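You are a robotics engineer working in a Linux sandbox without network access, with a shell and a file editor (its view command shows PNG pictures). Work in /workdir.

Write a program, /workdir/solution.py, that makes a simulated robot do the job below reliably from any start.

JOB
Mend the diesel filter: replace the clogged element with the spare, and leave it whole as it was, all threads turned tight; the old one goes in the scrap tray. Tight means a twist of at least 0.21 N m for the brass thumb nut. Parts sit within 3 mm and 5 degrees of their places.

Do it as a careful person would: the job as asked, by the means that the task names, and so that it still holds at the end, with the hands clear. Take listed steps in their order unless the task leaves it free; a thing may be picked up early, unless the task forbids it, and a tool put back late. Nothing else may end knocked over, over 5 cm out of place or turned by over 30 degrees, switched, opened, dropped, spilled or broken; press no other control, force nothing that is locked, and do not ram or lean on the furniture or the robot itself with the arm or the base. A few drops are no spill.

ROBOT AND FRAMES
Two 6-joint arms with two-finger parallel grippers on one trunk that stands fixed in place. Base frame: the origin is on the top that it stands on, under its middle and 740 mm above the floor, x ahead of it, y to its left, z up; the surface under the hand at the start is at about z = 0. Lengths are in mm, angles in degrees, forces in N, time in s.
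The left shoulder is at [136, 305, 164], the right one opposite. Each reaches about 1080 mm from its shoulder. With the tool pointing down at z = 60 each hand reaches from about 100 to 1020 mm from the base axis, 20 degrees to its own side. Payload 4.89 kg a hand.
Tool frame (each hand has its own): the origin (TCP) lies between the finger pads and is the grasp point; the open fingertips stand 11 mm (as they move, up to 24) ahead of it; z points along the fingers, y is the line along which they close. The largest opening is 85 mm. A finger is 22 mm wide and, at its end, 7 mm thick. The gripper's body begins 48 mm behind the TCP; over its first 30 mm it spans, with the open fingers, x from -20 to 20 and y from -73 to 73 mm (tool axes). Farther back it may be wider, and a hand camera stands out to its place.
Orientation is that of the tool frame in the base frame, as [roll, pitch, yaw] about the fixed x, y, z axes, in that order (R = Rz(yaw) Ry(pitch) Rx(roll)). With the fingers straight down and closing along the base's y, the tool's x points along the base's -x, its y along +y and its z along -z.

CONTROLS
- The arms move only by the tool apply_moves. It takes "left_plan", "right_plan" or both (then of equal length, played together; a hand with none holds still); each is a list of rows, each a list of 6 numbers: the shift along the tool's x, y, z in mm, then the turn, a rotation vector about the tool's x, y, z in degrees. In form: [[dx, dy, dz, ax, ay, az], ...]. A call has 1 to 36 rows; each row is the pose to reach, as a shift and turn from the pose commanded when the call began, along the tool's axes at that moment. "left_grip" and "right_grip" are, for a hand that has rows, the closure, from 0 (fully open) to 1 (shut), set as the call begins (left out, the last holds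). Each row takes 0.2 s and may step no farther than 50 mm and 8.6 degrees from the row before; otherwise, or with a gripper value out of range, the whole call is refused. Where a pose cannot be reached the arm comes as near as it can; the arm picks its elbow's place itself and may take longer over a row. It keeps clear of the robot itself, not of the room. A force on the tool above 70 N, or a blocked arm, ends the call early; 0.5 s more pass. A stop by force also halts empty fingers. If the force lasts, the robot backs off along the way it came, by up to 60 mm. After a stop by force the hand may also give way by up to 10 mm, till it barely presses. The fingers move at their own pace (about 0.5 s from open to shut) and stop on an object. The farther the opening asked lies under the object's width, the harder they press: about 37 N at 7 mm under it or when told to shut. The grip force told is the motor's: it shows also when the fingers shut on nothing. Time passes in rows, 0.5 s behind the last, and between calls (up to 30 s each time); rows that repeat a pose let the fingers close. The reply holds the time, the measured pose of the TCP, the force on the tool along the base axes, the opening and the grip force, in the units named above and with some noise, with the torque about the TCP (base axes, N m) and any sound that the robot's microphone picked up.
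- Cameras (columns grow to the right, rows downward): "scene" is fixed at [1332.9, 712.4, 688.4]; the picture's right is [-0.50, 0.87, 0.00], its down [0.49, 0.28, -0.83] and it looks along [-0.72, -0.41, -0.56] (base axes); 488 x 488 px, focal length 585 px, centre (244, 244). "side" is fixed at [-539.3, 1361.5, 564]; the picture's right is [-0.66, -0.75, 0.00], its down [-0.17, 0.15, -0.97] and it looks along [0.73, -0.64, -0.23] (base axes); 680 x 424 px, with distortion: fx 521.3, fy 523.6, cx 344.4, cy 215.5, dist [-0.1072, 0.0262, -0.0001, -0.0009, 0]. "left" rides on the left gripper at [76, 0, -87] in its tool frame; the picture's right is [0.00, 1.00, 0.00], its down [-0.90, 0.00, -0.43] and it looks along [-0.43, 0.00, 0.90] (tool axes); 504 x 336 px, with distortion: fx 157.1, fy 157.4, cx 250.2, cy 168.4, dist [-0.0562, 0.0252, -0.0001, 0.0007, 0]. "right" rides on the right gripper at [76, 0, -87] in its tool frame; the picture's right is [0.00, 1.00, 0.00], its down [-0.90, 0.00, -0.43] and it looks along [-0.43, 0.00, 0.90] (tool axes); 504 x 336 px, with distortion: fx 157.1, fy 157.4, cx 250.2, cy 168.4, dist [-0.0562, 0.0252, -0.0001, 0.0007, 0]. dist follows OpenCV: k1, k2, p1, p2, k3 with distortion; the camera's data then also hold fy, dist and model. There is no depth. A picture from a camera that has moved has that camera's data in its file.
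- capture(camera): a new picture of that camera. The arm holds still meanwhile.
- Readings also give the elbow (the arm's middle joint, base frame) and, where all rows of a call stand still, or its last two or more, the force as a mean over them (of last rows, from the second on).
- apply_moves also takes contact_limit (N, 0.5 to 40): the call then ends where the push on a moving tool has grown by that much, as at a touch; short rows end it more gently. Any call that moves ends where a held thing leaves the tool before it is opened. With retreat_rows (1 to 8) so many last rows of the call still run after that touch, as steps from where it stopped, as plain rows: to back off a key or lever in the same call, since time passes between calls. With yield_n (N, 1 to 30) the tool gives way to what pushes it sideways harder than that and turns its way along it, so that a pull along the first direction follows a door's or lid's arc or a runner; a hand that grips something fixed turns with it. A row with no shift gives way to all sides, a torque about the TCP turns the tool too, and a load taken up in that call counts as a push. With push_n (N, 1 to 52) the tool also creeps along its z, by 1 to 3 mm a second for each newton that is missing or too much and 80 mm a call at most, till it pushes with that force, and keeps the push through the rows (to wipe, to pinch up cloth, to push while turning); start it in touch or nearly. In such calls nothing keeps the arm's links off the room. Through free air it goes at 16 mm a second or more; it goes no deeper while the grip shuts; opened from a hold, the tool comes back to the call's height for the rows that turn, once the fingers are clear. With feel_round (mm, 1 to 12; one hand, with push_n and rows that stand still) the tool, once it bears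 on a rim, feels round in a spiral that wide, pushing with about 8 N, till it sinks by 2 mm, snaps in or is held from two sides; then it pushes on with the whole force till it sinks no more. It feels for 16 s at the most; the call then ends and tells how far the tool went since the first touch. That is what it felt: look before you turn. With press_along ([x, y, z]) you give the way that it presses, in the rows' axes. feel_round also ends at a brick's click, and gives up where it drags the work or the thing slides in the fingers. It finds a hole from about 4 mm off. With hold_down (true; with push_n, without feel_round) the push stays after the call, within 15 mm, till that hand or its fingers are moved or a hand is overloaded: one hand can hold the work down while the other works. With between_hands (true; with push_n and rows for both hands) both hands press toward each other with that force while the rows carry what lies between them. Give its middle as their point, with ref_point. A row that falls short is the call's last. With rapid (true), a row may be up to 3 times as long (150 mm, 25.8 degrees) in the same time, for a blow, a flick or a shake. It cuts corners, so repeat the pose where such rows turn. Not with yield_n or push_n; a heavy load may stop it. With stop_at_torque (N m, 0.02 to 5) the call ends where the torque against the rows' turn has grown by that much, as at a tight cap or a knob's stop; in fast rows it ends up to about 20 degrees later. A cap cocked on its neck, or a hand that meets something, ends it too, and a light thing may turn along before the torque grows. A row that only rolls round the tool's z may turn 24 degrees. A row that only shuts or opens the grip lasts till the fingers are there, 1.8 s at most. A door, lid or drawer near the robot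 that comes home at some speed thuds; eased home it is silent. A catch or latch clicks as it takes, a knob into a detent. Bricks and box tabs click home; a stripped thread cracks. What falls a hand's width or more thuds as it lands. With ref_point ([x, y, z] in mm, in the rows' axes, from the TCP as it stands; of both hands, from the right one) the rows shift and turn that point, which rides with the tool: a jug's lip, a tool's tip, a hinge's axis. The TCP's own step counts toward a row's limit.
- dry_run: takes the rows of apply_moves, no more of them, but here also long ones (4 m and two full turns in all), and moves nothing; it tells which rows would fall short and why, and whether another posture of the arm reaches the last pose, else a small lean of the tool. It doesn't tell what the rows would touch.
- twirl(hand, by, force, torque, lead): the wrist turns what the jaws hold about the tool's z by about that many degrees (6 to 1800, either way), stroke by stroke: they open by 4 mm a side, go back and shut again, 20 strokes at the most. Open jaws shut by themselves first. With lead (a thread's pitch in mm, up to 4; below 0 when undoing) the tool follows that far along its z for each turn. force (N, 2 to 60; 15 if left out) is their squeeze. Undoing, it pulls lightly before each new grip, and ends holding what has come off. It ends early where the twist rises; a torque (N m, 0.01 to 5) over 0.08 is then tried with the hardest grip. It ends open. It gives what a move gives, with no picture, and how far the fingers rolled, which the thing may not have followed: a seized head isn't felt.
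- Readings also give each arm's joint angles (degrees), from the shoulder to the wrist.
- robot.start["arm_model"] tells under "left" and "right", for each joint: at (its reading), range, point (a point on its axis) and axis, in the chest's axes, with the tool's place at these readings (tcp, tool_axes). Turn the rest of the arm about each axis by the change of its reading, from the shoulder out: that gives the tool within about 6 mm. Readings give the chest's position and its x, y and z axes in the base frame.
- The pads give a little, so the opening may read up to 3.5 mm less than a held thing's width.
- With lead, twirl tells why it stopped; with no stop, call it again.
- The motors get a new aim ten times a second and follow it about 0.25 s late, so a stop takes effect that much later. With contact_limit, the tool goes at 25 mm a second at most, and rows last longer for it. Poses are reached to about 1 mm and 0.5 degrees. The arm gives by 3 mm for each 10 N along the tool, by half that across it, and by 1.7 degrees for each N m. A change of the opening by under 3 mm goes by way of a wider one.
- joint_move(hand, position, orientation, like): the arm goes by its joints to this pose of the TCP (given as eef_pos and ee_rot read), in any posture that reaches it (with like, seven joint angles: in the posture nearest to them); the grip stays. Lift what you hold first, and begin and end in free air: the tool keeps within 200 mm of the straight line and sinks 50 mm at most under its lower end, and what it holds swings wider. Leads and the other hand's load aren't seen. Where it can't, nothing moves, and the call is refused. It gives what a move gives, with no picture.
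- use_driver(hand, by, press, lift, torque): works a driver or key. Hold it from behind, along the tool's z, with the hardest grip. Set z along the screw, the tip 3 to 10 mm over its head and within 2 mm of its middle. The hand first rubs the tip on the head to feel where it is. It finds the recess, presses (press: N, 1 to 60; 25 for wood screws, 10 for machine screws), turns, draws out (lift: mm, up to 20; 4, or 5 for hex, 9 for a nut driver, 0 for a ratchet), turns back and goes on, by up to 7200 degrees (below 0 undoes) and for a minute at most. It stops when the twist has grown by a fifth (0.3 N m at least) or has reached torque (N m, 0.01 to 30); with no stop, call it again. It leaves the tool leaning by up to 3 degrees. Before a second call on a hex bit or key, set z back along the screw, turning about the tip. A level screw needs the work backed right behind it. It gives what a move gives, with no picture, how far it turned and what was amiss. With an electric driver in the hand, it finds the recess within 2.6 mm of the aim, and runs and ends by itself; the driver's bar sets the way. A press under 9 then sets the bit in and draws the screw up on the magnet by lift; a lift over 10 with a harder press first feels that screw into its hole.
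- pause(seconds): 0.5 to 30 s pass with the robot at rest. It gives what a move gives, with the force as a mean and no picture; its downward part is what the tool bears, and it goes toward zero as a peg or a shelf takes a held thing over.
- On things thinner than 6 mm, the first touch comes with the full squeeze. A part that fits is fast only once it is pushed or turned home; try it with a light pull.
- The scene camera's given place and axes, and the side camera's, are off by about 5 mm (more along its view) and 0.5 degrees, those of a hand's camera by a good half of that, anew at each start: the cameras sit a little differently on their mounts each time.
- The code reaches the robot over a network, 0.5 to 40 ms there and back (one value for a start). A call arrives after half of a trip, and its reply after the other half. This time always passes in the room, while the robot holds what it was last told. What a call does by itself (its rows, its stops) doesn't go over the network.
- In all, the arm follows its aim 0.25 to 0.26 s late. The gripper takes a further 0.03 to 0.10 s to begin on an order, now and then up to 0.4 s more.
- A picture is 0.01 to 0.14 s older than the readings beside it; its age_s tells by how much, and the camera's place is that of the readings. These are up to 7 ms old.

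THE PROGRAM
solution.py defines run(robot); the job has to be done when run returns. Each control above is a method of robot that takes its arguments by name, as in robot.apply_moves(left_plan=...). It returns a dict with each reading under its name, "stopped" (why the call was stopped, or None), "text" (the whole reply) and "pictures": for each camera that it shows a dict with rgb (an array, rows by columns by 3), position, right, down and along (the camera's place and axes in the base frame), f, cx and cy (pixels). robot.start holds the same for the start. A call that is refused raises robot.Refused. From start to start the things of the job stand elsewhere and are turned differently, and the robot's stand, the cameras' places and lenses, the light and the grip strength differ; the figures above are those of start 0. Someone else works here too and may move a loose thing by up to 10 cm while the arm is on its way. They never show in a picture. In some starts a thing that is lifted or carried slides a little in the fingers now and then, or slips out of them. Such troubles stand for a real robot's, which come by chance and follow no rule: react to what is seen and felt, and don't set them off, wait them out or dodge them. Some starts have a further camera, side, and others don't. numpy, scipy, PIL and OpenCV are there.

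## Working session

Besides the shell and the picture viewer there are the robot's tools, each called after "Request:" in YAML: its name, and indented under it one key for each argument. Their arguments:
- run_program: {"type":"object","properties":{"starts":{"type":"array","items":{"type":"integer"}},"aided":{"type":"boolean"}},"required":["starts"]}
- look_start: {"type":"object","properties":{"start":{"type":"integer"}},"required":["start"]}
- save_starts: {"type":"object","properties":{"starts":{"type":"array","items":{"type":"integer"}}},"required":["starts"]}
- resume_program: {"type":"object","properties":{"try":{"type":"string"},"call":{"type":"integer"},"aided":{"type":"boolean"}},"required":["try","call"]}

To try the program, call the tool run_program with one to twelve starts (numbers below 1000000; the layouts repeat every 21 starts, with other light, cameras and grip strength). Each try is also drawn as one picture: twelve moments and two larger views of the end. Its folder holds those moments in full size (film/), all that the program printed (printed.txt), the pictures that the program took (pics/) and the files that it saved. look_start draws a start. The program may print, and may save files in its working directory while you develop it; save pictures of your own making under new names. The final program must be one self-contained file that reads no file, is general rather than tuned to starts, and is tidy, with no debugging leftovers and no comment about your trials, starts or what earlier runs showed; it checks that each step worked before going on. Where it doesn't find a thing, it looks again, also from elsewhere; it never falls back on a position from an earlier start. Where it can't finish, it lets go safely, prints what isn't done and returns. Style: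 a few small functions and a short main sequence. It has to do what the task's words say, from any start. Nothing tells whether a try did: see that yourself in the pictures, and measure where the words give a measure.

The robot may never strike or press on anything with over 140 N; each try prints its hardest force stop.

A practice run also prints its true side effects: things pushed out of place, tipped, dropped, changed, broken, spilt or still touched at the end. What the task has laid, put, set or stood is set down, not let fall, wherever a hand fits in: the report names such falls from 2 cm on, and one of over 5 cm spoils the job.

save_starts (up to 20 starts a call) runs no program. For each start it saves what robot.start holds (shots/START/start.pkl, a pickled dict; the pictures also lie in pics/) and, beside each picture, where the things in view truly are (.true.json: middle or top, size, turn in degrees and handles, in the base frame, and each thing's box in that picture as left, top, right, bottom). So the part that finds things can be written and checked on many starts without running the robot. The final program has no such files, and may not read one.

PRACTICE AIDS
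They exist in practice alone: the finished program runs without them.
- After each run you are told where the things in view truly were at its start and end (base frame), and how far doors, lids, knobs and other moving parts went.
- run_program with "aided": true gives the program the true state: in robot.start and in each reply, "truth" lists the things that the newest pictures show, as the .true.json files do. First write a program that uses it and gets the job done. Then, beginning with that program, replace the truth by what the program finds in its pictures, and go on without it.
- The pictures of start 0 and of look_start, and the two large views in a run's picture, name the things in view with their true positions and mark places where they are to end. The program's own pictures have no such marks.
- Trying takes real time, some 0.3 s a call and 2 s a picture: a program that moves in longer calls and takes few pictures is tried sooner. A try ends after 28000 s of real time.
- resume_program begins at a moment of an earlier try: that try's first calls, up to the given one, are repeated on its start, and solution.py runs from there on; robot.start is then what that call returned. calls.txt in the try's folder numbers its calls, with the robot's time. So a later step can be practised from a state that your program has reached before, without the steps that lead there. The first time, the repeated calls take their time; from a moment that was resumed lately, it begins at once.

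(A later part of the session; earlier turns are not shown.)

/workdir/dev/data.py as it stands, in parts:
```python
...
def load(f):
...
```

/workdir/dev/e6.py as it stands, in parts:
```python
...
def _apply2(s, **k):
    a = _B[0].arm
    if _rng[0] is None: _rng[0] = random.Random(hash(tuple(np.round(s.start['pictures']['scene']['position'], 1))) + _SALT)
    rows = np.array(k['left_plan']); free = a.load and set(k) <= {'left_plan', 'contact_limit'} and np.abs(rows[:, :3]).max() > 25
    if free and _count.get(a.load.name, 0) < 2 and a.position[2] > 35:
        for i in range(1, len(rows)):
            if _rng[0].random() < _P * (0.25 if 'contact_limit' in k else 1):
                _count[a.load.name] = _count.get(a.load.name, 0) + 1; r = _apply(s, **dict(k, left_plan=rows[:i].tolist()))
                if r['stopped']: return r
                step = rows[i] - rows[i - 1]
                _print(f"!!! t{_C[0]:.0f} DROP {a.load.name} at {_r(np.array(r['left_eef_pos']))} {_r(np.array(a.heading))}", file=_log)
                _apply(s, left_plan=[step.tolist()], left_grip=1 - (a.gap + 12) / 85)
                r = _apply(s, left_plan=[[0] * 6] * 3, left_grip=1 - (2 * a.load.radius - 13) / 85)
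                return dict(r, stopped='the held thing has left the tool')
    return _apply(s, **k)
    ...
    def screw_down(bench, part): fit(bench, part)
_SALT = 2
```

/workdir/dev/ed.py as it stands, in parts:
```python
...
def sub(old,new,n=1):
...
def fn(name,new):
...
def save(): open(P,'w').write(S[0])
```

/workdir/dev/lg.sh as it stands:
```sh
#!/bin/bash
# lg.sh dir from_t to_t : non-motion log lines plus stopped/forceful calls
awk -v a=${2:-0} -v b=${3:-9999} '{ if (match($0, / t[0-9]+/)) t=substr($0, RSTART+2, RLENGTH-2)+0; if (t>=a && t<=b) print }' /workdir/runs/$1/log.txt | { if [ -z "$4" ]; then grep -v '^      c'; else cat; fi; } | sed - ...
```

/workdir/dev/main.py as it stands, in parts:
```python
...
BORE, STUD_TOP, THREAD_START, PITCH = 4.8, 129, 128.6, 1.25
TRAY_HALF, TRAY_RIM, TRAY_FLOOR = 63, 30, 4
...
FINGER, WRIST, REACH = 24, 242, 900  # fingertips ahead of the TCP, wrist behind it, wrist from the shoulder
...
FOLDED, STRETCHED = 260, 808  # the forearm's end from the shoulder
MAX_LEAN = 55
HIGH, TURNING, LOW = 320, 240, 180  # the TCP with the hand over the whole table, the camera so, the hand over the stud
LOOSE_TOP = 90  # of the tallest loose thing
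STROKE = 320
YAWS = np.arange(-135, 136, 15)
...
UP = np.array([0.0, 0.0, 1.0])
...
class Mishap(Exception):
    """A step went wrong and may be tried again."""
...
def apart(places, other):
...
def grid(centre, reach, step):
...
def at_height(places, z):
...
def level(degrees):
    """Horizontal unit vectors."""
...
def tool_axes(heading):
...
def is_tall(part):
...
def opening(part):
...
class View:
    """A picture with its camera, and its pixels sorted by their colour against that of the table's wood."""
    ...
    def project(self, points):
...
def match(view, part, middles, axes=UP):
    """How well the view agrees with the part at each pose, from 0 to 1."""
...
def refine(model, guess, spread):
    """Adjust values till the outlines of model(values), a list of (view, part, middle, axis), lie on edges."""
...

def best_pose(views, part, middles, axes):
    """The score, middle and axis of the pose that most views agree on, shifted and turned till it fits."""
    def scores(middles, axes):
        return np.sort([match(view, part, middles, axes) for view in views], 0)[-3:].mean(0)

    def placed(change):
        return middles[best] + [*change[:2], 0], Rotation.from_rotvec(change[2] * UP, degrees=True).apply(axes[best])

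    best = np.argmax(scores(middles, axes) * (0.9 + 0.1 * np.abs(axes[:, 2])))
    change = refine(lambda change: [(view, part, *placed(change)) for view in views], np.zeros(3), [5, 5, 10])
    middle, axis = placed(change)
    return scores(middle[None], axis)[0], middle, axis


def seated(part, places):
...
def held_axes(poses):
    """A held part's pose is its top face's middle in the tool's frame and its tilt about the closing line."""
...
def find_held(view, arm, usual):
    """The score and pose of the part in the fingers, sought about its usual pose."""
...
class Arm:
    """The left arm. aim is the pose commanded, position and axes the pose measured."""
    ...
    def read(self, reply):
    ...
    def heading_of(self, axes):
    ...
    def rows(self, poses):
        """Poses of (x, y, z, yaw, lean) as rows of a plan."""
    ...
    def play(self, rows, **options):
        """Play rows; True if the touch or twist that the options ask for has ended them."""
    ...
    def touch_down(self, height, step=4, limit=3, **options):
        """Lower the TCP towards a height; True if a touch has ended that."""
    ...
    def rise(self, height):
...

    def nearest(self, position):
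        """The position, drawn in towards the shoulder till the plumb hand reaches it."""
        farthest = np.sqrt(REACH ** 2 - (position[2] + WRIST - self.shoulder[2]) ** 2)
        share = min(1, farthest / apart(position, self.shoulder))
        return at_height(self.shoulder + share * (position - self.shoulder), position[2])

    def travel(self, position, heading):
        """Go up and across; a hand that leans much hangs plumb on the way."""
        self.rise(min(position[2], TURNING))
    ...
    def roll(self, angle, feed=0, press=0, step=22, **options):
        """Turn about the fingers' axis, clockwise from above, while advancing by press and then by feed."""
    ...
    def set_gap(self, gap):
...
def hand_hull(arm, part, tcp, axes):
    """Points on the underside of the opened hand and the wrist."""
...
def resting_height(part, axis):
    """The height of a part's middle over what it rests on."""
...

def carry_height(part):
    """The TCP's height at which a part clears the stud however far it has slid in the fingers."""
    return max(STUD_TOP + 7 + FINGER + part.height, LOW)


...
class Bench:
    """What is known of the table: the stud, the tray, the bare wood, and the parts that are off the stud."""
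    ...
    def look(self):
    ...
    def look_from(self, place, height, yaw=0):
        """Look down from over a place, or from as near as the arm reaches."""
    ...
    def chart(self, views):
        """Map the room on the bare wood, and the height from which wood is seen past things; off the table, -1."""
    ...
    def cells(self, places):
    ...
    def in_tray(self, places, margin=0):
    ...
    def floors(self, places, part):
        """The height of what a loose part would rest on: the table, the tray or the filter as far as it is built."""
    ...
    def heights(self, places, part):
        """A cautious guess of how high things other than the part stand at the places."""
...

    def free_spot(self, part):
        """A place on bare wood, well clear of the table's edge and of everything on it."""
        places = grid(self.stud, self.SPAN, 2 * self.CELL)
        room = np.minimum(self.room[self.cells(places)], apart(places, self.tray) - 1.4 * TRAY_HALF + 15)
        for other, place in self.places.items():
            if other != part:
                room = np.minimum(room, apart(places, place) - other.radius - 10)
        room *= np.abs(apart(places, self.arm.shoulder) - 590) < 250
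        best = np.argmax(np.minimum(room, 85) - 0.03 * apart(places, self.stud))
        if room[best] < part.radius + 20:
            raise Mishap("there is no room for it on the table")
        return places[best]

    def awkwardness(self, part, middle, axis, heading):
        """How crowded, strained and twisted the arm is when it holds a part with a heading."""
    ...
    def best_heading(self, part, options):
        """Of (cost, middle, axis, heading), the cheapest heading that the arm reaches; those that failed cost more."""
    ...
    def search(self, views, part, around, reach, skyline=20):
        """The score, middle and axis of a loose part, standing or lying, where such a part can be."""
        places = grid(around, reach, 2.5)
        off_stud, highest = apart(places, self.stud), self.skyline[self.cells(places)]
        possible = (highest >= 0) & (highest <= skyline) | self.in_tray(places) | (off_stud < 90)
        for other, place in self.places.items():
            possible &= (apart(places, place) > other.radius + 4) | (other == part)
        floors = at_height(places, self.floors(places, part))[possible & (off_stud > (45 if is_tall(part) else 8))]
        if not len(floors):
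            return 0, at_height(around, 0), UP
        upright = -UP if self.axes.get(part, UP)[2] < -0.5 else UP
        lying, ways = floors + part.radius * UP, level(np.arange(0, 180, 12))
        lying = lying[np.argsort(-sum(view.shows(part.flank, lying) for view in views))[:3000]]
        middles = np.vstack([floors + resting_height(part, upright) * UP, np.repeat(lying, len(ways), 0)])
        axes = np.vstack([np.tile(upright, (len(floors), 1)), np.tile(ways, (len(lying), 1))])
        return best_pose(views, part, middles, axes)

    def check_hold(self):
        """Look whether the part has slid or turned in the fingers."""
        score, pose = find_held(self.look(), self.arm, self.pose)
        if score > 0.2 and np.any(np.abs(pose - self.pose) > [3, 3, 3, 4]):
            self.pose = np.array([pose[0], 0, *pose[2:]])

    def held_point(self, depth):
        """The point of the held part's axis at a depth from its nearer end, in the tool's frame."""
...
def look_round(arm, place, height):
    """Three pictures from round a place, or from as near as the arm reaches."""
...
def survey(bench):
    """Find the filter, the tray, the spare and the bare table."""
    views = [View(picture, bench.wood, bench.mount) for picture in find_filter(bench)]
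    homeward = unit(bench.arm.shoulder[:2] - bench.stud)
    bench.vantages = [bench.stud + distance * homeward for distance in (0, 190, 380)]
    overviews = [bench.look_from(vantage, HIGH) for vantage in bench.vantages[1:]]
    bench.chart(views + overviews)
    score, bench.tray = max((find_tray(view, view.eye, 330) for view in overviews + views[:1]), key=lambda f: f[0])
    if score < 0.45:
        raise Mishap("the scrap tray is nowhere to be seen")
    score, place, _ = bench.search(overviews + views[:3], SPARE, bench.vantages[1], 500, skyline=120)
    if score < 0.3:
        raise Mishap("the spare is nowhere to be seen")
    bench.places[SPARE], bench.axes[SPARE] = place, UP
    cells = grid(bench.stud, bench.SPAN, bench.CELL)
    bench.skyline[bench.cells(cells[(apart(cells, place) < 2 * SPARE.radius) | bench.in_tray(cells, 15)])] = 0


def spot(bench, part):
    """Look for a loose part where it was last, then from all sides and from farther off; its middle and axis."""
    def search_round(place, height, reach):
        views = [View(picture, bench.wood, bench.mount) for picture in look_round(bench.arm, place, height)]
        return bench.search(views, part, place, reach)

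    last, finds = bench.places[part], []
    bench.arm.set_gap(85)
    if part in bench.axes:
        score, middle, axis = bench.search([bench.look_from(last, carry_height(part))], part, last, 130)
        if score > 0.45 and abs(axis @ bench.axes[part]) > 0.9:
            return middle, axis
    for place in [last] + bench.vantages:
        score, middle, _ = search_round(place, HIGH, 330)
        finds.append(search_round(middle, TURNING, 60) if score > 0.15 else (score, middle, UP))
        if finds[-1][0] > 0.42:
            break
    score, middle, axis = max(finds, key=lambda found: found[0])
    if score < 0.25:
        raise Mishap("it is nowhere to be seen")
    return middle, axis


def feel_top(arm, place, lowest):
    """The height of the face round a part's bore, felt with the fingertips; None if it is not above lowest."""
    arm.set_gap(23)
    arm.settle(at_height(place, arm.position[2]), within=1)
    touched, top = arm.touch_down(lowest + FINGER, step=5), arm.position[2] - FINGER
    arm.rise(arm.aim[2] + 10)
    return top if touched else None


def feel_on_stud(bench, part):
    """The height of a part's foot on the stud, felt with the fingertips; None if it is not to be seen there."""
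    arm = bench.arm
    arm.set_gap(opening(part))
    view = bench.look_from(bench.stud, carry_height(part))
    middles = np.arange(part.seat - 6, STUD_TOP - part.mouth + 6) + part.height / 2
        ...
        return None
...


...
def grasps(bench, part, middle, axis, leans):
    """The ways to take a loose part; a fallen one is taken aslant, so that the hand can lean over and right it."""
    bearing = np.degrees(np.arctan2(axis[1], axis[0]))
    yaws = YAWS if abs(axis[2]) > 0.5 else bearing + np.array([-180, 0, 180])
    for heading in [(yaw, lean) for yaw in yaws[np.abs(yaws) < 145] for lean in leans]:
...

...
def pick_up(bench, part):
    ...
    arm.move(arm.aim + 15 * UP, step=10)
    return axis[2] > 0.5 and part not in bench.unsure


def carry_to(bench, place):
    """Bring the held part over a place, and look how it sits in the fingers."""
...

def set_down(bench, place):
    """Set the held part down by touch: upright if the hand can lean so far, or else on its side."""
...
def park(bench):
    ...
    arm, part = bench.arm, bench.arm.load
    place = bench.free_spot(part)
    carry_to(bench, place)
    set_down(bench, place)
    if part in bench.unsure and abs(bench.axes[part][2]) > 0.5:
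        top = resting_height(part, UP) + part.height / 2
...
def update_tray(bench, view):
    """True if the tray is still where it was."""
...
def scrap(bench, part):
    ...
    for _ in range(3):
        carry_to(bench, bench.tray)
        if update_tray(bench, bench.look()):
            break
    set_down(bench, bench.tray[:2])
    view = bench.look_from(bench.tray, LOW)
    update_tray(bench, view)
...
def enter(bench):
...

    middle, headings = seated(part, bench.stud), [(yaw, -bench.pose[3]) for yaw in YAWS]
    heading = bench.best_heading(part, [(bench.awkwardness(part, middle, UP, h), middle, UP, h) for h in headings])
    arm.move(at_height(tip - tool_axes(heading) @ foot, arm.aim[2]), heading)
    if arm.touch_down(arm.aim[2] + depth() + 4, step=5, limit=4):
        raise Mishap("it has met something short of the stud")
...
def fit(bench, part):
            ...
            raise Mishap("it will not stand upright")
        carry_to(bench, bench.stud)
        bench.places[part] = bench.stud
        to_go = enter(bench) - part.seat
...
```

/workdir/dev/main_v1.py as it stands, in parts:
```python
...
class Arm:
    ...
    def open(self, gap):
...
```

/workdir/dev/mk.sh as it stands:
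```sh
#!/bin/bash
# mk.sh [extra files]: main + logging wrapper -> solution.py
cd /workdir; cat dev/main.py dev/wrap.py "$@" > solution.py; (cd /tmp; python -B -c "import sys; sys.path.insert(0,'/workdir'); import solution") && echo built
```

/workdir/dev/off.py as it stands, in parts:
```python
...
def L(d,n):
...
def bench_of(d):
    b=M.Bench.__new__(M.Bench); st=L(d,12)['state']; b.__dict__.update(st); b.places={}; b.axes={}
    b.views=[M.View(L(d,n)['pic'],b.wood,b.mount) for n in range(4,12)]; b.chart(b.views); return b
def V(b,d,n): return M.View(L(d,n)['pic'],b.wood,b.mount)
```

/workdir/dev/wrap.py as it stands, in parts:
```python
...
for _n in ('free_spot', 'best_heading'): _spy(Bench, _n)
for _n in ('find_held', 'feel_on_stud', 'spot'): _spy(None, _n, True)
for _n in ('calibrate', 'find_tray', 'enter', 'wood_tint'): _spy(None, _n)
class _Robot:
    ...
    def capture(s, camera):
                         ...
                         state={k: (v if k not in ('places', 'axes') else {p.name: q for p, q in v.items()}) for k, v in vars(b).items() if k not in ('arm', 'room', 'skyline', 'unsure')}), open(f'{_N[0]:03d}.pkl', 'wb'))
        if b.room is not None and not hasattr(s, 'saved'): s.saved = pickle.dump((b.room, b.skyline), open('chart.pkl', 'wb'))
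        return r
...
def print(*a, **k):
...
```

View /tmp/m.png

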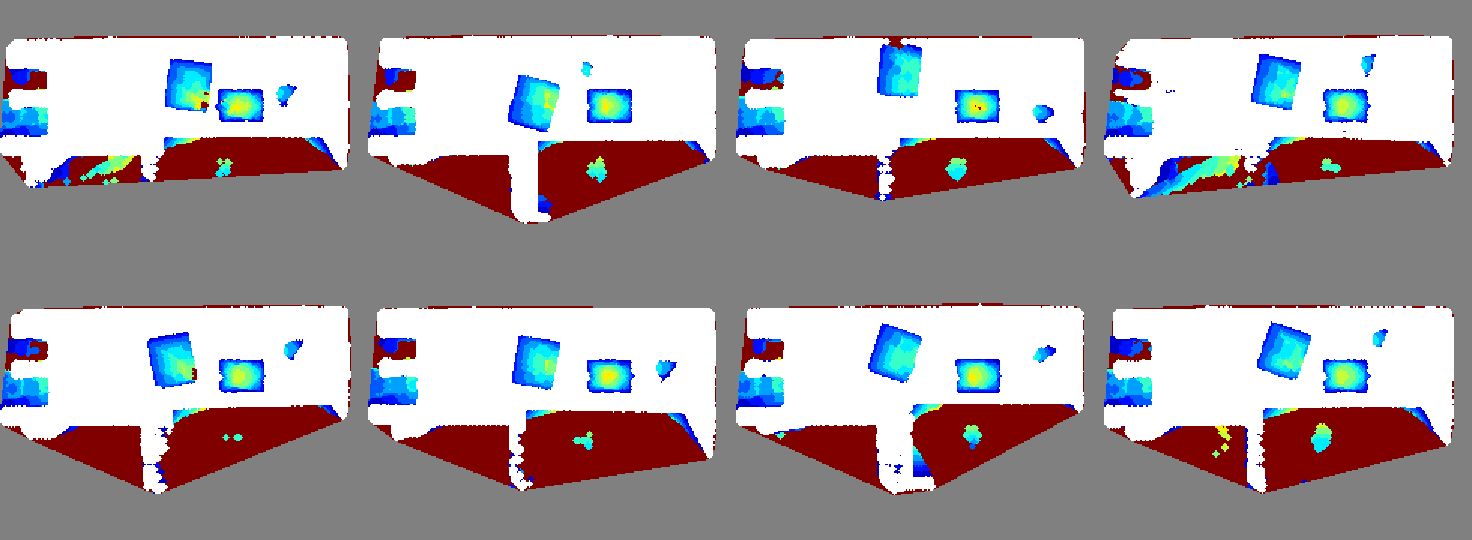

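```bash
cd /workdir; cat > /tmp/t.py <<'EOF'
import sys; sys.path.insert(0,'/workdir/dev')
from off import *
tiles=[]; C={}
for d in [f'018_start{s}' for s in range(21,33)]+[f'019_start{s}' for s in range(33,42)]:
    b=bench_of(d); st=L(d,12)['state']; del b.views
    place=st['places']['spare element']; cells=M.grid(b.stud,b.SPAN,b.CELL)
    b.skyline[b.cells(cells[(M.apart(cells,place)<44)|b.in_tray(cells,15)])]=0
    C[d]=(dict(b.__dict__),place)
    xs,ys=np.meshgrid(np.arange(380,1100,2.),np.arange(520,220,-2.)); P=np.stack([xs,ys],-1)
    r=b.room[b.cells(P)]; im=np.zeros(r.shape+(3,),np.uint8); im[r>0]=(200,200,200); im[r>40]=(150,230,230); im[r>54]=(80,220,80)
    im[np.abs(M.apart(P,np.array([60,420]))-842)<1.2]=(0,0,255); im[np.abs(M.apart(P,np.array([60,420]))-885)<1.2]=(255,0,0)
    tiles.append(np.pad(im,((2,2),(2,2),(0,0)),constant_values=90))
pickle.dump(C,open('/workdir/dev/charts.pkl','wb'))
cv2.imwrite('/tmp/m.png',np.vstack([np.hstack(tiles[i:i+3]) for i in range(0,21,3)]))
EOF
python /tmp/t.py
```

```text
(no output)
```

View /tmp/m.png

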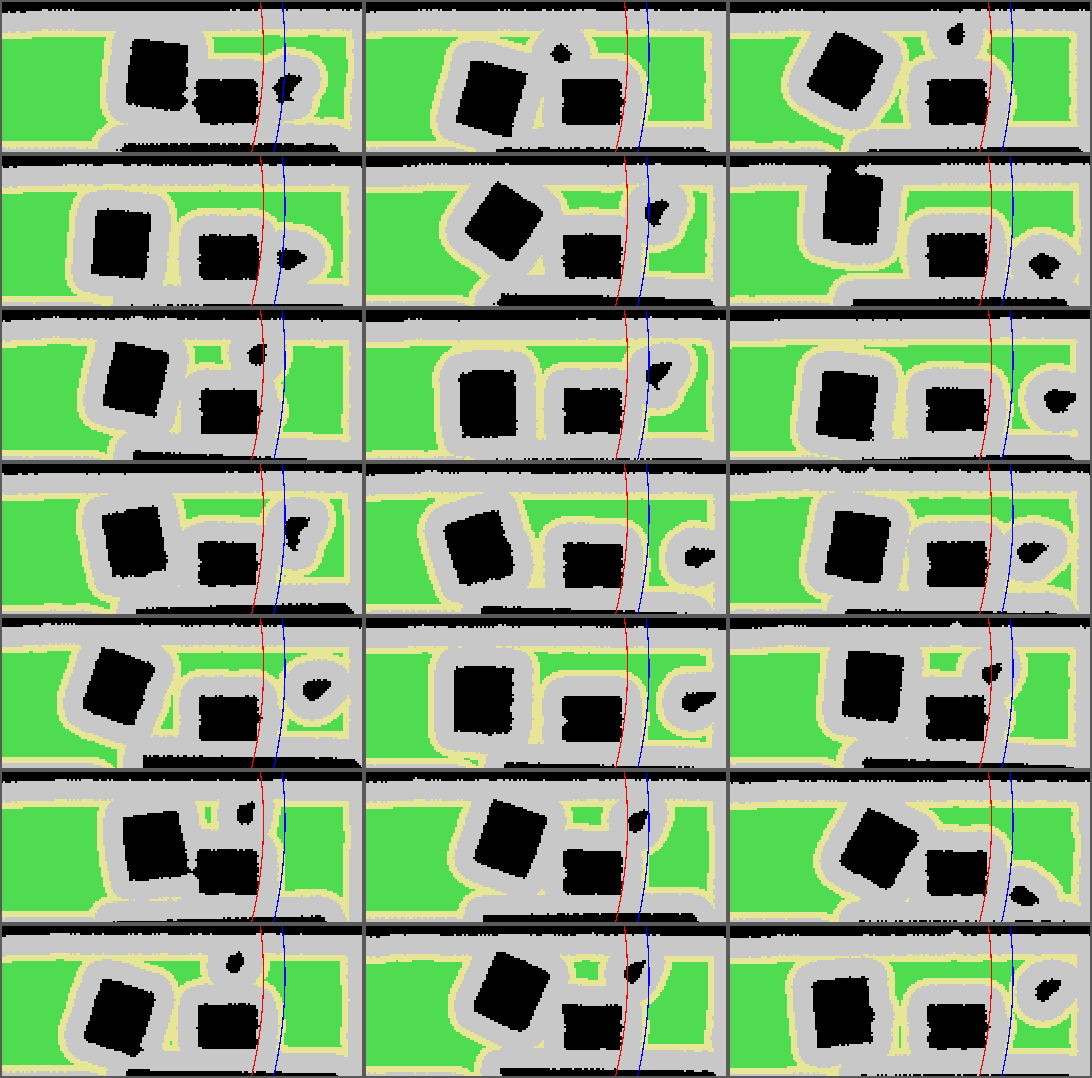

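```bash
cd /workdir; dev/lg.sh 019_start36 467 800 | cut -c1-120 | grep -v 'spot ' | head -24; dev/lg.sh 019_start34 775 795 all | cut -c1-125| head -12; cat > dev/crop.py <<'EOF'
"""crop.py out half scale  run:n:x,y,z ... : enlarged crops round a point"""
import sys; sys.path.insert(0,'/workdir/dev')
from off import *
out,h,s=sys.argv[1],int(sys.argv[2]),int(sys.argv[3]); T=[]
for a in sys.argv[4:]:
    d,n,p=a.split(':'); x=L(d,int(n)); v=M.View(x['pic'],x['state']['wood'],x['state']['mount']); c=v.project(np.array(eval(p),float))
    im=cv2.getRectSubPix(np.ascontiguousarray(x['pic']['rgb'],np.uint8),(2*h,2*h),tuple(map(float,c))); T.append(cv2.resize(im,None,fx=s,fy=s,interpolation=cv2.INTER_CUBIC)[...,::-1])
k=min(len(T),max(1,1400//(2*h*s)))
T+=[T[0]*0]*(-len(T)%k); cv2.imwrite(out,np.vstack([np.hstack(T[i:i+k]) for i in range(0,len(T),k)]))
EOF
python dev/crop.py /tmp/m.png 36 4 019_start39:32:478,404,8 019_start39:33:478,404,8 019_start39:34:478,405,160 019_start39:35:476,405,8 019_start36:62:642,350,19 019_start36:63:642,350,19 019_start36:64:642,350,19 019_start36:65:642,350,19
```

```text
!!! t467 DROP thumb nut at [743.6 312.4 180.6] [-30 0.1]
!!! t470 screw_down thumb nut: it slipped out of the fingers
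59 t478 search thumb -> (0.19 [720.7 318.3 19.7] [-0.2 1 0]) TRUE [641, 351, 19] tilt 90
62 t485 search thumb -> (0.25 [689.6 314.7 19.7] [-0.2 1 0]) TRUE [641, 351, 19] tilt 90
65 t491 search thumb -> (0.21 [642.3 352.4 19.7] [0.3 1 0]) TRUE [641, 351, 19] tilt 90
68 t497 search thumb -> (0.27 [641 352.9 19.7] [0.3 0.9 0]) TRUE [641, 351, 19] tilt 90
71 t503 search thumb -> (0.20 [733.1 329.1 13.8] [0 0 1]) TRUE [641, 351, 19] tilt 90
74 t509 search thumb -> (0.22 [684.2 314.6 19.7] [-0.2 1 0]) TRUE [641, 351, 19] tilt 90
77 t516 search thumb -> (0.13 [647.3 350.1 19.7] [0.4 0.9 0]) TRUE [641, 351, 19] tilt 90
77 t516 best_heading thumb -> (70.32 5)
!!! t526 screw_down thumb nut: the fingers have met something on the way down
79 t532 search thumb -> (0.18 [644.5 349.9 19.7] [0.1 1 0]) TRUE [643, 350, 20] tilt 90
82 t539 search thumb -> (0.20 [731.4 319.1 19.7] [-0.2 1 0]) TRUE [643, 350, 20] tilt 90
85 t546 search thumb -> (0.20 [676.5 312.4 19.7] [-0.2 1 0]) TRUE [643, 350, 20] tilt 90
88 t552 search thumb -> (0.21 [643.3 352.1 19.7] [0.3 1 0]) TRUE [643, 350, 20] tilt 90
91 t558 search thumb -> (0.28 [642.5 352.4 19.7] [0.3 1 0]) TRUE [643, 350, 20] tilt 90
94 t564 search thumb -> (0.17 [700.3 314.3 19.7] [-0.1 1 0]) TRUE [643, 350, 20] tilt 90
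97 t570 search thumb -> (0.32 [691.8 314.9 19.7] [-0.2 1 0]) TRUE [643, 350, 20] tilt 90
100 t578 search thumb -> (0.14 [644.9 350.6 19.7] [0.4 0.9 0]) TRUE [643, 350, 20] tilt 90
100 t578 best_heading thumb -> (98.90 -50)
102 t595 search thumb -> (0.37 [683.3 403 19.7] [-0.7 0.7 0]) TRUE [643, 350, 20] tilt 90
105 t602 search thumb -> (0.33 [696.2 316.2 19.7] [-0.1 1 0]) TRUE [643, 350, 20] tilt 90
108 t608 search thumb -> (0.30 [691.2 314.4 19.7] [-0.1 1 0]) TRUE [643, 350, 20] tilt 90
111 t614 search thumb -> (0.16 [679.9 312.8 19.7] [-0.1 1 0]) TRUE [643, 350, 20] tilt 90
c707 t775.7 n6 [0 0 0 0 0 119.7]  at [453.1 369.1 319.1] F[-0.3 -0.2 0.2] Tz -0.02 gap 85.3/0.1  
c709 t777.6 n6 [0 0 0 0 0 119.4]  at [452.9 368.8 319.6] F[0 -0.7 0.6] Tz 0.01 gap 85.3/0  
194 t778 search thumb -> (0.19 [612.8 328.2 19.7] [-0 1 0]) TRUE [615, 338, 12] tilt 0
c711 t779.9 n5 [9.1 164.5 80 -0 -0 0]  at [611.2 327.5 238.7] F[-0.3 -0.5 1.4] Tz 0.03 gap 85.3/0.1  
c712 t780.6 n1 [0 0 0 0 0 8.5]  at [611.3 328 238.9] F[-0.4 -0.1 -0.3] Tz 0.02 gap 85.3/0  
c714 t782.3 n6 [0 0 0 0 0 -120.1]  at [612.2 328.9 239.1] F[-0.2 0.1 0.2] Tz 0.02 gap 85.3/0.1  
c716 t784.1 n6 [0 0 0 0 0 -119.5]  at [612.2 328.9 238.6] F[0.5 -0.5 0.1] Tz 0.03 gap 85.3/0.2  
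197 t784 search thumb -> (0.20 [607.2 333 19.7] [0.9 0.5 0]) TRUE [615, 338, 12] tilt 0
197 t784 spot thumb -> ([777.6 320.1 15.7] [-0.1 1 0]) TRUE [615, 338, 12] tilt 0
197 t784 best_heading thumb -> (95.92 -50)
c718 t785.5 n1 [0 0 0 0 0 0] {g0.37} at [612.2 328.9 238.6] F[0.1 -0.1 0] Tz 0.02 gap 53.2/0  
c719 t786.8 n4 [86.7 -138.7 0 0 -0 27.8]  at [775 336.7 237.5] F[0.5 0.2 0] Tz 0 gap 53.2/0  
```

View /tmp/m.png

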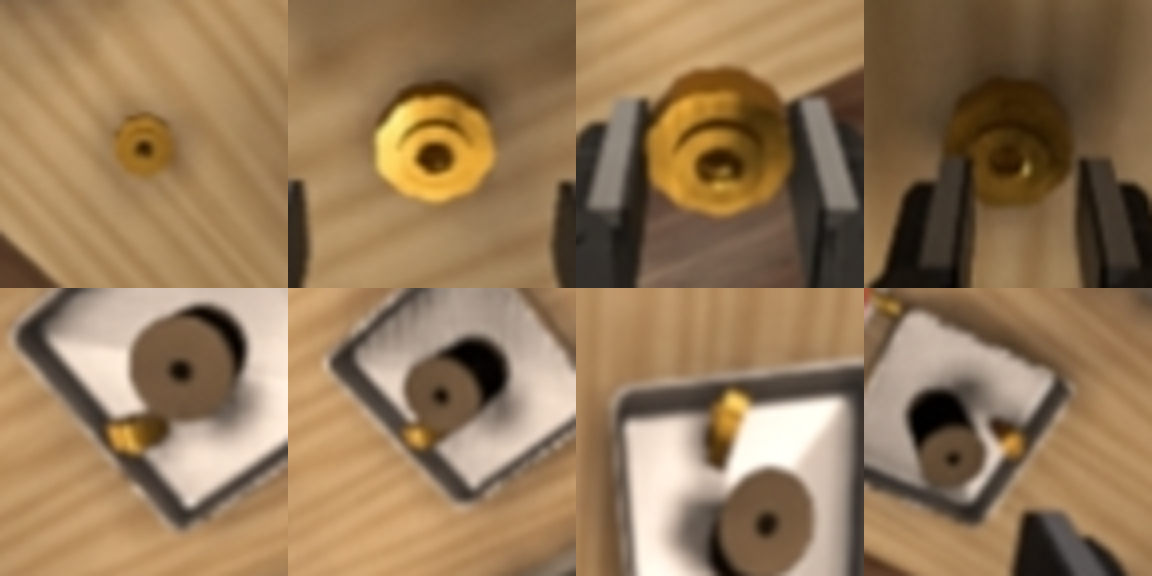

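```bash
cd /workdir; python -c "
import pickle,glob,numpy as np
for g in sorted(glob.glob('shots/*/start.pkl'),key=lambda s:int(s.split('/')[1])):
    s=pickle.load(open(g,'rb')); print(g.split('/')[1],np.round(s['right_eef_pos']).astype(int),np.round(s['left_eef_pos']).astype(int),end=' | ')
"; echo; dev/lg.sh 019_start38 310 390 | cut -c1-120 | grep search;  dev/lg.sh 019_start44 516 580 | cut -c1-120 | grep search
```

```text
0 [388  14 362] [462 526 409] | 1 [474  31 400] [454 459 399] | 2 [388  21 367] [542 600 325] | 3 [387  26 375] [424 489 396] | 4 [474  16 417] [535 509 329] | 5 [388  -8 376] [524 557 358] | 6 [473 -34 413] [443 566 311] | 7 [474  24 385] [406 478 394] | 8 [388 -15 382] [468 392 331] | 9 [388  10 378] [408 386 409] | 10 [474 -15 394] [519 549 369] | 11 [473 -36 397] [521 459 397] | 12 [474 -19 408] [568 499 391] | 13 [561 -30 330] [562 574 332] | 14 [388  -8 383] [514 506 309] | 15 [386  41 418] [454 576 416] | 16 [561  11 320] [431 433 402] | 17 [557 -66 367] [551 590 340] | 18 [386  44 384] [434 407 359] | 19 [388   6 367] [414 379 406] | 20 [472 -50 385] [528 510 377] | 
38 t321 search clogged -> (0.46 [765.3 331.8 22] [-0.9 0.4 0]) TRUE [769, 328, 46] tilt 70
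41 t327 search clogged -> (0.41 [765.4 334.4 22] [-0.8 0.5 0]) TRUE [769, 328, 46] tilt 70
44 t333 search clogged -> (0.49 [765.5 331.7 22] [-0.8 0.6 0]) TRUE [769, 328, 46] tilt 70
47 t339 search clogged -> (0.44 [765.1 334.2 22] [-0.8 0.6 0]) TRUE [769, 328, 46] tilt 70
49 t353 search clogged -> (0.56 [772.7 329.5 22] [-0.9 0.5 0]) TRUE [769, 328, 46] tilt 70
51 t366 search clogged -> (0.57 [770.9 330.7 22] [-0.8 0.5 0]) TRUE [769, 328, 46] tilt 70
53 t380 search clogged -> (0.53 [765.6 334.5 22] [-0.8 0.5 0]) TRUE [769, 328, 46] tilt 70
82 t528 search cover -> (0.50 [724.3 351.9 29] [-0.9 0.4 0]) TRUE [725, 350, 42] tilt 114
85 t534 search cover -> (0.42 [728.8 351 29] [-0.9 0.5 0]) TRUE [725, 350, 42] tilt 114
87 t548 search cover -> (0.45 [715 356.9 29] [-0.9 0.4 0]) TRUE [725, 350, 42] tilt 114
89 t560 search cover -> (0.47 [727.3 351.8 29] [-0.9 0.4 0]) TRUE [725, 350, 42] tilt 114
91 t572 search cover -> (0.47 [715.1 357.2 29] [-0.9 0.5 0]) TRUE [725, 350, 42] tilt 114
```

```bash
cd /workdir; cp dev/main.py dev/main_v3b.py; cat > /tmp/p.py <<'EOF'
import sys; sys.path.insert(0,'/workdir/dev')
from ed import *
sub('''LOOSE_TOP = 90  # of the tallest loose thing
''','''LOOSE_TOP, LEEWAY = 90, 22  # the tallest loose thing's top; the clearance under a carried part
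''')
fn('best_pose','''
def best_pose(views, part, middles, axes, propped=False):
    """The score, middle and axis of the pose that most views agree on; only a propped one is also raised and tipped."""
    def scores(middles, axes):
        return np.sort([match(view, part, middles, axes) for view in views], 0)[-3:].mean(0)

    def placed(change):
        return middles[best] + change[:3], Rotation.from_rotvec(change[3:], degrees=True).apply(axes[best])

    best = np.argmax(scores(middles, axes) * (0.9 + 0.1 * np.abs(axes[:, 2])))
    spread = [5, 5, 5, 10, 10, 10] if propped else [5, 5, 1e-3, 1e-3, 1e-3, 10]
    middle, axis = placed(refine(lambda change: [(view, part, *placed(change)) for view in views], np.zeros(6), spread))
    return scores(middle[None], axis)[0], middle, axis


def propped_pose(views, part, near):
    """The score, middle and axis of a part that leans on something or lies on top of it."""
    step = part.radius / 5
    middles = np.vstack([at_height(grid(near, 3 * step, step), near[2] + step * rise) for rise in range(-2, 8)])
    axes = np.vstack([tool_axes((yaw, lean))[:, 2] for lean in range(90, 181, 15) for yaw in range(0, 360, 15)])
    return best_pose(views, part, np.repeat(middles, len(axes), 0), np.tile(axes, (len(middles), 1)), propped=True)
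''')
fn('move','''
    def move(self, position, heading=None, step=None, via=(), **options):
        """Go to a pose, straight or via others, in rows of step mm; True if a touch has ended the move."""
        self.heading = self.heading if heading is None else heading
        path = np.array([[*self.aim, *self.heading_of(self.aim_axes)], *via, [*position, *self.heading]])
        legs = np.diff(path, axis=0) / ([step or (35 if self.load else 45)] * 3 + [8, 8])
        marks = np.cumsum([0, *np.maximum(*(np.linalg.norm(leg, axis=1) for leg in np.hsplit(legs, [3])))])
        ticks = np.linspace(0, marks[-1], int(marks[-1]) + 2)[1:]
        poses = np.stack([np.interp(ticks, marks, values) for values in path.T], 1)
        return any(self.play(self.rows(call), **options) for call in np.array_split(poses, len(poses) // 30 + 1))
''')
fn('nearest','''
    def nearest(self, position):
        """The position, moved along the line from the shoulder till the plumb hand reaches it."""
        farthest = np.sqrt(REACH ** 2 - (position[2] + WRIST - self.shoulder[2]) ** 2)
        distance = apart(position, self.shoulder)
        share = np.clip(distance, FOLDED, farthest) / distance
        return at_height(self.shoulder + share * (position - self.shoulder), position[2])
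''')
fn('free_spot','''
    def clear_heights(self, places, heading):
        """The lowest TCP heights at which the hand and the part in it pass over the places."""
        arm, part, axes = self.arm, self.arm.load, tool_axes(heading)
        sag = LEEWAY + part.radius * np.linalg.norm((axes @ held_axes(self.pose))[:2])
        skirt = np.vstack([radius * level(np.arange(0, 360, 30)) for radius in (part.radius / 2, part.radius + 6)])
        hull = np.vstack([hand_hull(arm, part, arm.aim, axes) - arm.aim - 8 * UP] +
                         [axes @ self.held_point(depth) + skirt - sag * UP for depth in (0, part.height)])
        return np.max(self.heights(places[..., None, :2] + hull[:, :2], part) - hull[:, 2], -1)

    def free_spot(self):
        """A roomy place on bare wood for the held part, by a short and low way; most so for one that could roll."""
        arm, part, places = self.arm, self.arm.load, grid(self.stud, self.SPAN, 3 * self.CELL)
        room = np.minimum(self.room[self.cells(places)], apart(places, self.tray) - 1.4 * TRAY_HALF + 15)
        for other, place in self.places.items():
            if other != part:
                room = np.minimum(room, apart(places, place) - other.radius - 10)
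        fit_for_it = (room > part.radius + 20) & (np.abs(apart(places, arm.shoulder) - 590) < 250)
        if not fit_for_it.any():
            raise Mishap("there is no room for it on the table")
        places, room = places[fit_for_it], room[fit_for_it]
        lift = self.clear_heights(np.linspace(arm.aim[:2], places, 8), arm.heading).mean(0) - part.hold
        return places[np.argmax(np.minimum(room, 85) - lift * apart(places, arm.aim) / (200 if is_tall(part) else 1000))]
''')
sub('''            possible &= (apart(places, place) > other.radius + 4) | (other == part)
''','''            if other != part and other.flank == part.flank:
                possible &= apart(places, place) > other.radius + 4
''')
fn('check_hold','''
    def hold_changed(self):
        """Look whether the part has slid or turned in the fingers, and note how it sits now."""
        score, pose = find_held(self.look(), self.arm, self.pose)
        changed = score > 0.2 and np.any(np.abs(pose - self.pose) > [3, 3, 3, 4])
        if changed:
            self.pose = np.array([pose[0], 0, *pose[2:]])
        return changed
''')
sub('''    overviews = [bench.look_from(vantage, HIGH) for vantage in bench.vantages[1:]]
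    bench.chart(views + overviews)
''','''    inboard = look_round(bench.arm, bench.stud + 170 * np.array([-homeward[1], homeward[0]]), HIGH)
    overviews = [bench.look_from(vantage, HIGH) for vantage in bench.vantages[1:]]
    bench.chart(views + overviews + [View(picture, bench.wood, bench.mount) for picture in inboard])
''')
fn('spot','''
def spot(bench, part):
    """Look for a loose part where it was last, then from all sides and from farther off; its middle and axis."""
    def views_round(place, height):
        return [View(picture, bench.wood, bench.mount) for picture in look_round(bench.arm, place, height)]

    last, finds = bench.places[part], []
    bench.arm.set_gap(85)
    if part in bench.axes:
        score, middle, axis = bench.search([bench.look_from(last, look_height(part))], part, last, 130)
        if score > 0.42 and abs(axis @ bench.axes[part]) > 0.97:
            return middle, axis
    for place in [last] + bench.vantages:
        score, middle, _ = bench.search(views_round(place, HIGH), part, place, 330)
        if score > 0.15:
            views = views_round(middle, TURNING)
            resting = bench.search(views, part, middle, 60)
            propped = propped_pose(views, part, resting[1]) if resting[0] < 0.55 else resting
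            finds.append(propped if propped[0] > 1.2 * resting[0] else resting)
            if finds[-1][0] > 0.42:
                break
    score, middle, axis = max(finds, key=lambda found: found[0], default=(0, last, UP))
    if score < 0.25:
        raise Mishap("it is nowhere to be seen")
    return middle, axis
''')
fn('carry_height','''
def look_height(part):
    """The TCP's height for a good look at a part that may be as high up as the stud."""
    return max(STUD_TOP + 7 + FINGER + part.height, LOW)
''')
sub('bench.look_from(bench.stud, carry_height(part))','bench.look_from(bench.stud, look_height(part))')
sub('arm.set_gap(23)','arm.set_gap(26)')
sub('YAWS if abs(axis[2]) > 0.5 else','YAWS if abs(axis[2]) > 0.97 else')
sub('return axis[2] > 0.5 and part not in bench.unsure','return axis[2] > 0.97 and part not in bench.unsure')
fn('carry_to','''
def carry(bench, place, heading):
    """Take the held part straight to over a place, as low as the things on the way allow."""
    arm = bench.arm
    poses = np.linspace([*arm.aim, *arm.heading], [*at_height(place, 0), *heading], 30)
    needed = np.array([bench.clear_heights(pose, pose[3:]) for pose in poses])
    distances = np.array([apart(poses, pose) for pose in poses])
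    poses[:, 2] = np.max(needed - 3 * np.maximum(distances - 15, 0), 1)
    arm.rise(poses[0, 2])
    arm.move(poses[-1, :3], heading, via=poses[1:-1])


def landing(bench, place):
    """The heading, middle and axis for the held part at a place: upright if the hand can lean so far, or else lying."""
    part, tilt = bench.arm.load, bench.pose[3]
    upright = not bench.inverted and abs(tilt) < MAX_LEAN + 15
    lean = np.clip(-tilt if upright else np.copysign(90, tilt) - tilt, -MAX_LEAN, MAX_LEAN)

    def option(yaw):
        axis = tool_axes((yaw, lean)) @ held_axes(bench.pose) * (-1 if bench.inverted else 1)
        middle = at_height(place, bench.floors(place, part) + resting_height(part, axis))
        regrasp = 0 if upright else min(grasp[0] for grasp in grasps(bench, part, middle, axis, (-45, 45)))
        return bench.awkwardness(part, middle, axis, (yaw, lean)) + regrasp, middle, axis, (yaw, lean)

    heading = bench.best_heading(part, map(option, YAWS))
    return heading, *option(heading[0])[1:3]


def bring(bench, place):
    """Bring the held part over a place, ready to land; the TCP, middle and axis that it will then rest with."""
    for _ in range(3):
        heading, middle, axis = landing(bench, place)
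        rest = middle - tool_axes(heading) @ bench.held_point(bench.arm.load.height / 2)
        carry(bench, rest, heading)
        if not bench.hold_changed():
            break
    return rest, middle, axis
''')
fn('set_down','''
def set_down(bench, rest, middle, axis):
    """Lower the held part by touch to where it rests, and let go."""
    arm, part = bench.arm, bench.arm.load
    if arm.aim[2] > rest[2] + 45:
        arm.move(rest + 35 * UP)
    if not arm.touch_down(rest[2] + 8, step=5):
        arm.touch_down(rest[2] - 8, step=2)
    if not -6 < arm.position[2] - rest[2] < 19:
        bench.room[bench.cells(grid(middle, 40, bench.CELL))] = 0
        raise Mishap("it has not come to rest where it should")
    bench.places[part], bench.axes[part] = middle, axis
    arm.set_gap(opening(part))
    arm.rise(max(arm.aim[2] + 60, LOW))
''')
sub('''    place = bench.free_spot(part)
    carry_to(bench, place)
    set_down(bench, place)
''','''    place = bench.free_spot()
    set_down(bench, *bring(bench, place))
''')
sub('''        carry_to(bench, bench.tray)
        if update_tray(bench, bench.look()):
            break
    set_down(bench, bench.tray[:2])
''','''        resting = bring(bench, bench.tray[:2])
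        if update_tray(bench, bench.look()):
            break
    set_down(bench, *resting)
''')
sub('''    middle, headings = seated(part, bench.stud), [(yaw, -bench.pose[3]) for yaw in YAWS]
    heading = bench.best_heading(part, [(bench.awkwardness(part, middle, UP, h), middle, UP, h) for h in headings])
    arm.move(at_height(tip - tool_axes(heading) @ foot, arm.aim[2]), heading)
''','')
sub('''        carry_to(bench, bench.stud)
''','''        bring(bench, bench.stud)
''')
save()
EOF
python /tmp/p.py; awk 'length>120' dev/main.py; cat > /tmp/t.py <<'EOF'
import sys; sys.path.insert(0,'/workdir/dev')
from off import *
N={'c':(M.COVER,'filter cover'),'k':(M.CLOGGED,'clogged element'),'n':(M.NUT,'brass thumb nut'),'s':(M.SPARE,'spare'),'r':(M.RING,'pressure ring')}
for d,p,ns in [('019_start38','k',(41,47)),('019_start44','c',(85,)),('018_start25','n',(19,25,31)),('019_start36','n',(68,91)),('019_start43','k',(42,)),('019_start39','s',(72,79)),('019_start35','c',(19,)),('019_start38','c',(19,)),('019_start34','n',(59,)),('019_start44','r',(43,))]:
    b=bench_of(d); part,name=N[p]
    for n in ns:
        x=L(d,n); b.tray=x['state']['tray']; vs=[V(b,d,k) for k in (n-2,n-1,n)]; T=x['T'].get(name); c=np.array(T['centre']) if T else x['p']
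        t=time.time(); r=b.search(vs,part,c,60); t1=time.time(); q=M.propped_pose(vs,part,r[1])
        f=lambda r:f"{r[0]:.2f} {np.round(r[1])} {np.degrees(np.arccos(r[2][2])):.0f}"
        print(d,p,n,int(x['p'][2]),'rest',f(r),'| prop',f(q),'| true',T and (T['centre'],T['tilt']),f"{t1-t:.1f}s {time.time()-t1:.1f}s")
EOF
python /tmp/t.py
```

```text
        return places[np.argmax(np.minimum(room, 85) - lift * apart(places, arm.aim) / (200 if is_tall(part) else 1000))]
019_start38 k 41 240 rest 0.41 [770. 331.  22.] 90 | prop 0.63 [768. 328.  45.] 65 | true ([769.0, 328.0, 46.0], 70) 0.6s 1.0s
019_start38 k 47 240 rest 0.45 [765. 334.  22.] 90 | prop 0.64 [768. 328.  44.] 66 | true ([769.0, 328.0, 46.0], 70) 0.6s 0.9s
019_start44 c 85 239 rest 0.42 [729. 351.  29.] 90 | prop 0.64 [724. 351.  42.] 66 | true ([725.0, 350.0, 42.0], 114) 0.6s 0.9s
018_start25 n 19 179 rest 0.39 [741. 254.  16.] 90 | prop 0.55 [741. 251.  18.] 60 | true ([741.0, 249.0, 15.0], 60) 0.5s 0.8s
018_start25 n 25 179 rest 0.40 [741. 254.  16.] 90 | prop 0.55 [741. 251.  19.] 60 | true ([741.0, 249.0, 15.0], 60) 0.5s 0.8s
018_start25 n 31 179 rest 0.37 [741. 254.  16.] 90 | prop 0.59 [741. 251.  18.] 60 | true ([741.0, 249.0, 15.0], 60) 0.5s 0.8s
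019_start36 n 68 240 rest 0.27 [641. 353.  20.] 90 | prop 0.22 [640. 350.  18.] 75 | true ([641.0, 351.0, 19.0], 90) 0.5s 0.8s
019_start36 n 91 239 rest 0.27 [643. 352.  20.] 90 | prop 0.11 [635. 357.  39.] 72 | true ([643.0, 350.0, 20.0], 90) 0.6s 0.8s
019_start43 k 42 241 rest 0.50 [640. 324.  36.] 0 | prop 0.51 [640. 324.  37.] 1 | true ([640.0, 324.0, 36.0], 0) 0.5s 0.8s
019_start39 s 72 241 rest 0.12 [832. 450.  32.] 0 | prop 0.51 [841. 440.  35.] 4 | true None 0.5s 0.8s
019_start39 s 79 239 rest 0.49 [854. 456.  32.] 0 | prop 0.53 [853. 447.  35.] 17 | true None 0.5s 0.8s
019_start35 c 19 237 rest 0.72 [683. 373.  33.] 90 | prop 0.73 [683. 373.  34.] 89 | true ([683.0, 373.0, 34.0], 90) 0.6s 0.9s
019_start38 c 19 239 rest 0.67 [533. 424.  29.] 90 | prop 0.65 [534. 424.  31.] 87 | true ([532.0, 424.0, 30.0], 90) 0.5s 0.8s
019_start34 n 59 177 rest 0.00 [411. 243.  10.] 0 | prop 0.00 [402. 234.   4.] 90 | true ([471.0, 303.0, 8.0], 0) 0.6s 0.8s
019_start44 r 43 319 rest 0.59 [389. 321.   6.] 0 | prop 0.59 [389. 321.   7.] 1 | true ([389.0, 322.0, 6.0], 0) 0.6s 0.8s
```

```bash
cd /workdir; cat > /tmp/p.py <<'EOF'
import sys; sys.path.insert(0,'/workdir/dev')
from ed import *
sub('''        return places[np.argmax(np.minimum(room, 85) - lift * apart(places, arm.aim) / (200 if is_tall(part) else 1000))]
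''','''        risk = lift * apart(places, arm.aim) / (200 if is_tall(part) else 1000)
        return places[np.argmax(np.minimum(room, 85) - risk)]
''')
save()
s=open('/workdir/dev/wrap.py').read()
s=s.replace("if b.room is not None and not hasattr(s, 'saved'): s.saved = pickle.dump","if b.room is not None and 'saved' not in vars(s): s.saved = pickle.dump")
s=s.replace("for _n in ('find_held', 'feel_on_stud', 'spot')","for _n in ('find_held', 'feel_on_stud', 'spot', 'propped_pose')")
open('/workdir/dev/wrap.py','w').write(s)
s=open('/workdir/dev/off.py').read()
s=s.replace("st=L(d,12)['state']","k=12 if int(d[:3])<20 else 15; st=L(d,k)['state']").replace("range(4,12)","range(4,k)")
open('/workdir/dev/off.py','w').write(s)
s=open('/workdir/dev/e6.py').read()
s=s.replace("_SALT = 2","_SALT = 3").replace("0.04","0.05").replace("a.position[2] > 35","a.position[2] > 25")
open('/workdir/dev/e6.py','w').write(s)
EOF
python /tmp/p.py; dev/mk.sh dev/e6.py; cat > /tmp/t.py <<'EOF'
import sys; sys.path.insert(0,'/workdir/dev')
from off import *
C=pickle.load(open('/workdir/dev/charts.pkl','rb'))
class R:
    Refused=KeyError
    def dry_run(s,**k): return dict(text='')
for d,(st,place) in list(C.items())[:21]:
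    b=M.Bench.__new__(M.Bench); b.__dict__.update(st); b.places={M.SPARE:place}; b.failed=[]; b.inverted=False
    b.skyline=np.minimum(b.skyline,np.where(b.skyline>200,20+6*4*M.ndimage.distance_transform_edt(b.skyline>200),999))
    a=M.Arm.__new__(M.Arm); a.shoulder=np.array([60,420,164.]); b.arm=a; a.robot=R(); a.joints=[0]*7; out=[]
    for part in (M.NUT,M.COVER,M.RING):
        a.load=part; a.aim=a.position=M.at_height(b.stud,134+part.hold); a.heading=(0,0); a.aim_axes=a.axes=M.tool_axes((0,0)); b.pose=np.array([0,0,part.hold-part.height,0.])
        t=time.time(); p=b.free_spot(); t=time.time()-t; h,m,ax=M.landing(b,p); b.places[part]=m; rows=[]
        a.play=lambda r,**k: rows.append(a.aim+r[:,:3]@a.aim_axes.T)
        a.rise=lambda z:None
        M.carry(b,p,h); out.append(f"{p.round().astype(int)} {h[0]:.0f}")
        if d[-2:] in('21','33'): print('   ',part.name,(np.vstack(rows)-[0,0,part.hold]).round().astype(int).tolist(),round(t,2))
    print(d[-2:],*out)
EOF
python /tmp/t.py
```

```text
built
    thumb nut [[823, 322, 168], [801, 327, 182], [767, 335, 182], [741, 341, 168], [730, 344, 136], [719, 346, 104], [709, 349, 71], [698, 351, 39], [680, 355, 34], [656, 361, 52], [623, 369, 52], [594, 376, 44], [571, 381, 22], [538, 388, 22]] 0.16
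    cover [[831, 323, 167], [836, 342, 180], [842, 363, 162], [850, 395, 159], [853, 406, 128], [856, 416, 96], [859, 426, 65], [862, 436, 33]] 0.07
    pressure ring [[822, 320, 168], [799, 317, 182], [765, 312, 182], [750, 310, 151], [734, 308, 122], [700, 304, 121], [672, 300, 111], [655, 298, 80], [635, 296, 53], [601, 292, 52], [582, 289, 24], [548, 285, 22], [514, 280, 22]] 0.09
21 [538 388] 0 [862 436] 0 [514 280] 0
22 [466 353] 0 [874 437] 0 [406 269] 0
23 [466 280] 0 [718 292] 0 [454 400] 0
24 [466 388] 0 [814 436] 0 [442 280] 0
25 [502 304] 0 [826 436] 0 [478 412] 0
26 [490 305] 0 [814 437] 0 [466 413] 0
27 [490 316] 0 [790 436] 0 [502 424] 0
28 [478 364] 0 [826 436] 0 [406 280] 0
29 [454 316] 0 [826 436] 0 [406 412] 0
30 [490 412] 0 [826 436] 0 [502 292] 0
31 [454 340] 0 [826 436] 0 [718 436] 0
32 [478 340] 0 [826 436] 0 [394 268] 0
    thumb nut [[815, 323, 162], [786, 327, 154], [763, 330, 137], [751, 332, 105], [741, 334, 74], [730, 335, 42], [716, 337, 47], [686, 342, 52], [653, 347, 52], [625, 351, 40], [594, 355, 40], [567, 360, 52], [534, 364, 52], [504, 369, 47], [487, 371, 22], [454, 376, 22]] 0.15
    cover [[829, 329, 162], [824, 361, 162], [821, 388, 151], [818, 404, 126], [817, 415, 95], [816, 425, 64], [814, 436, 34]] 0.06
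    pressure ring [[811, 317, 156], [784, 313, 143], [762, 310, 125], [731, 305, 121], [700, 300, 119], [683, 298, 90], [667, 295, 62], [638, 291, 52], [605, 286, 52], [578, 282, 43], [550, 277, 34], [522, 273, 22], [490, 268, 22]] 0.09
33 [454 376] 0 [814 436] 0 [490 268] 0
34 [466 388] 0 [826 436] 0 [442 280] 0
35 [514 412] 0 [802 436] 0 [526 292] 0
36 [526 316] 0 [466 412] 0 [418 292] 0
37 [514 412] 0 [814 436] 0 [538 280] 0
38 [526 400] 0 [826 436] 0 [526 280] 0
39 [454 316] 0 [742 424] 0 [490 424] 0
40 [538 280] 0 [814 436] 0 [514 412] 0
41 [454 352] 0 [826 436] 0 [394 268] 0
```

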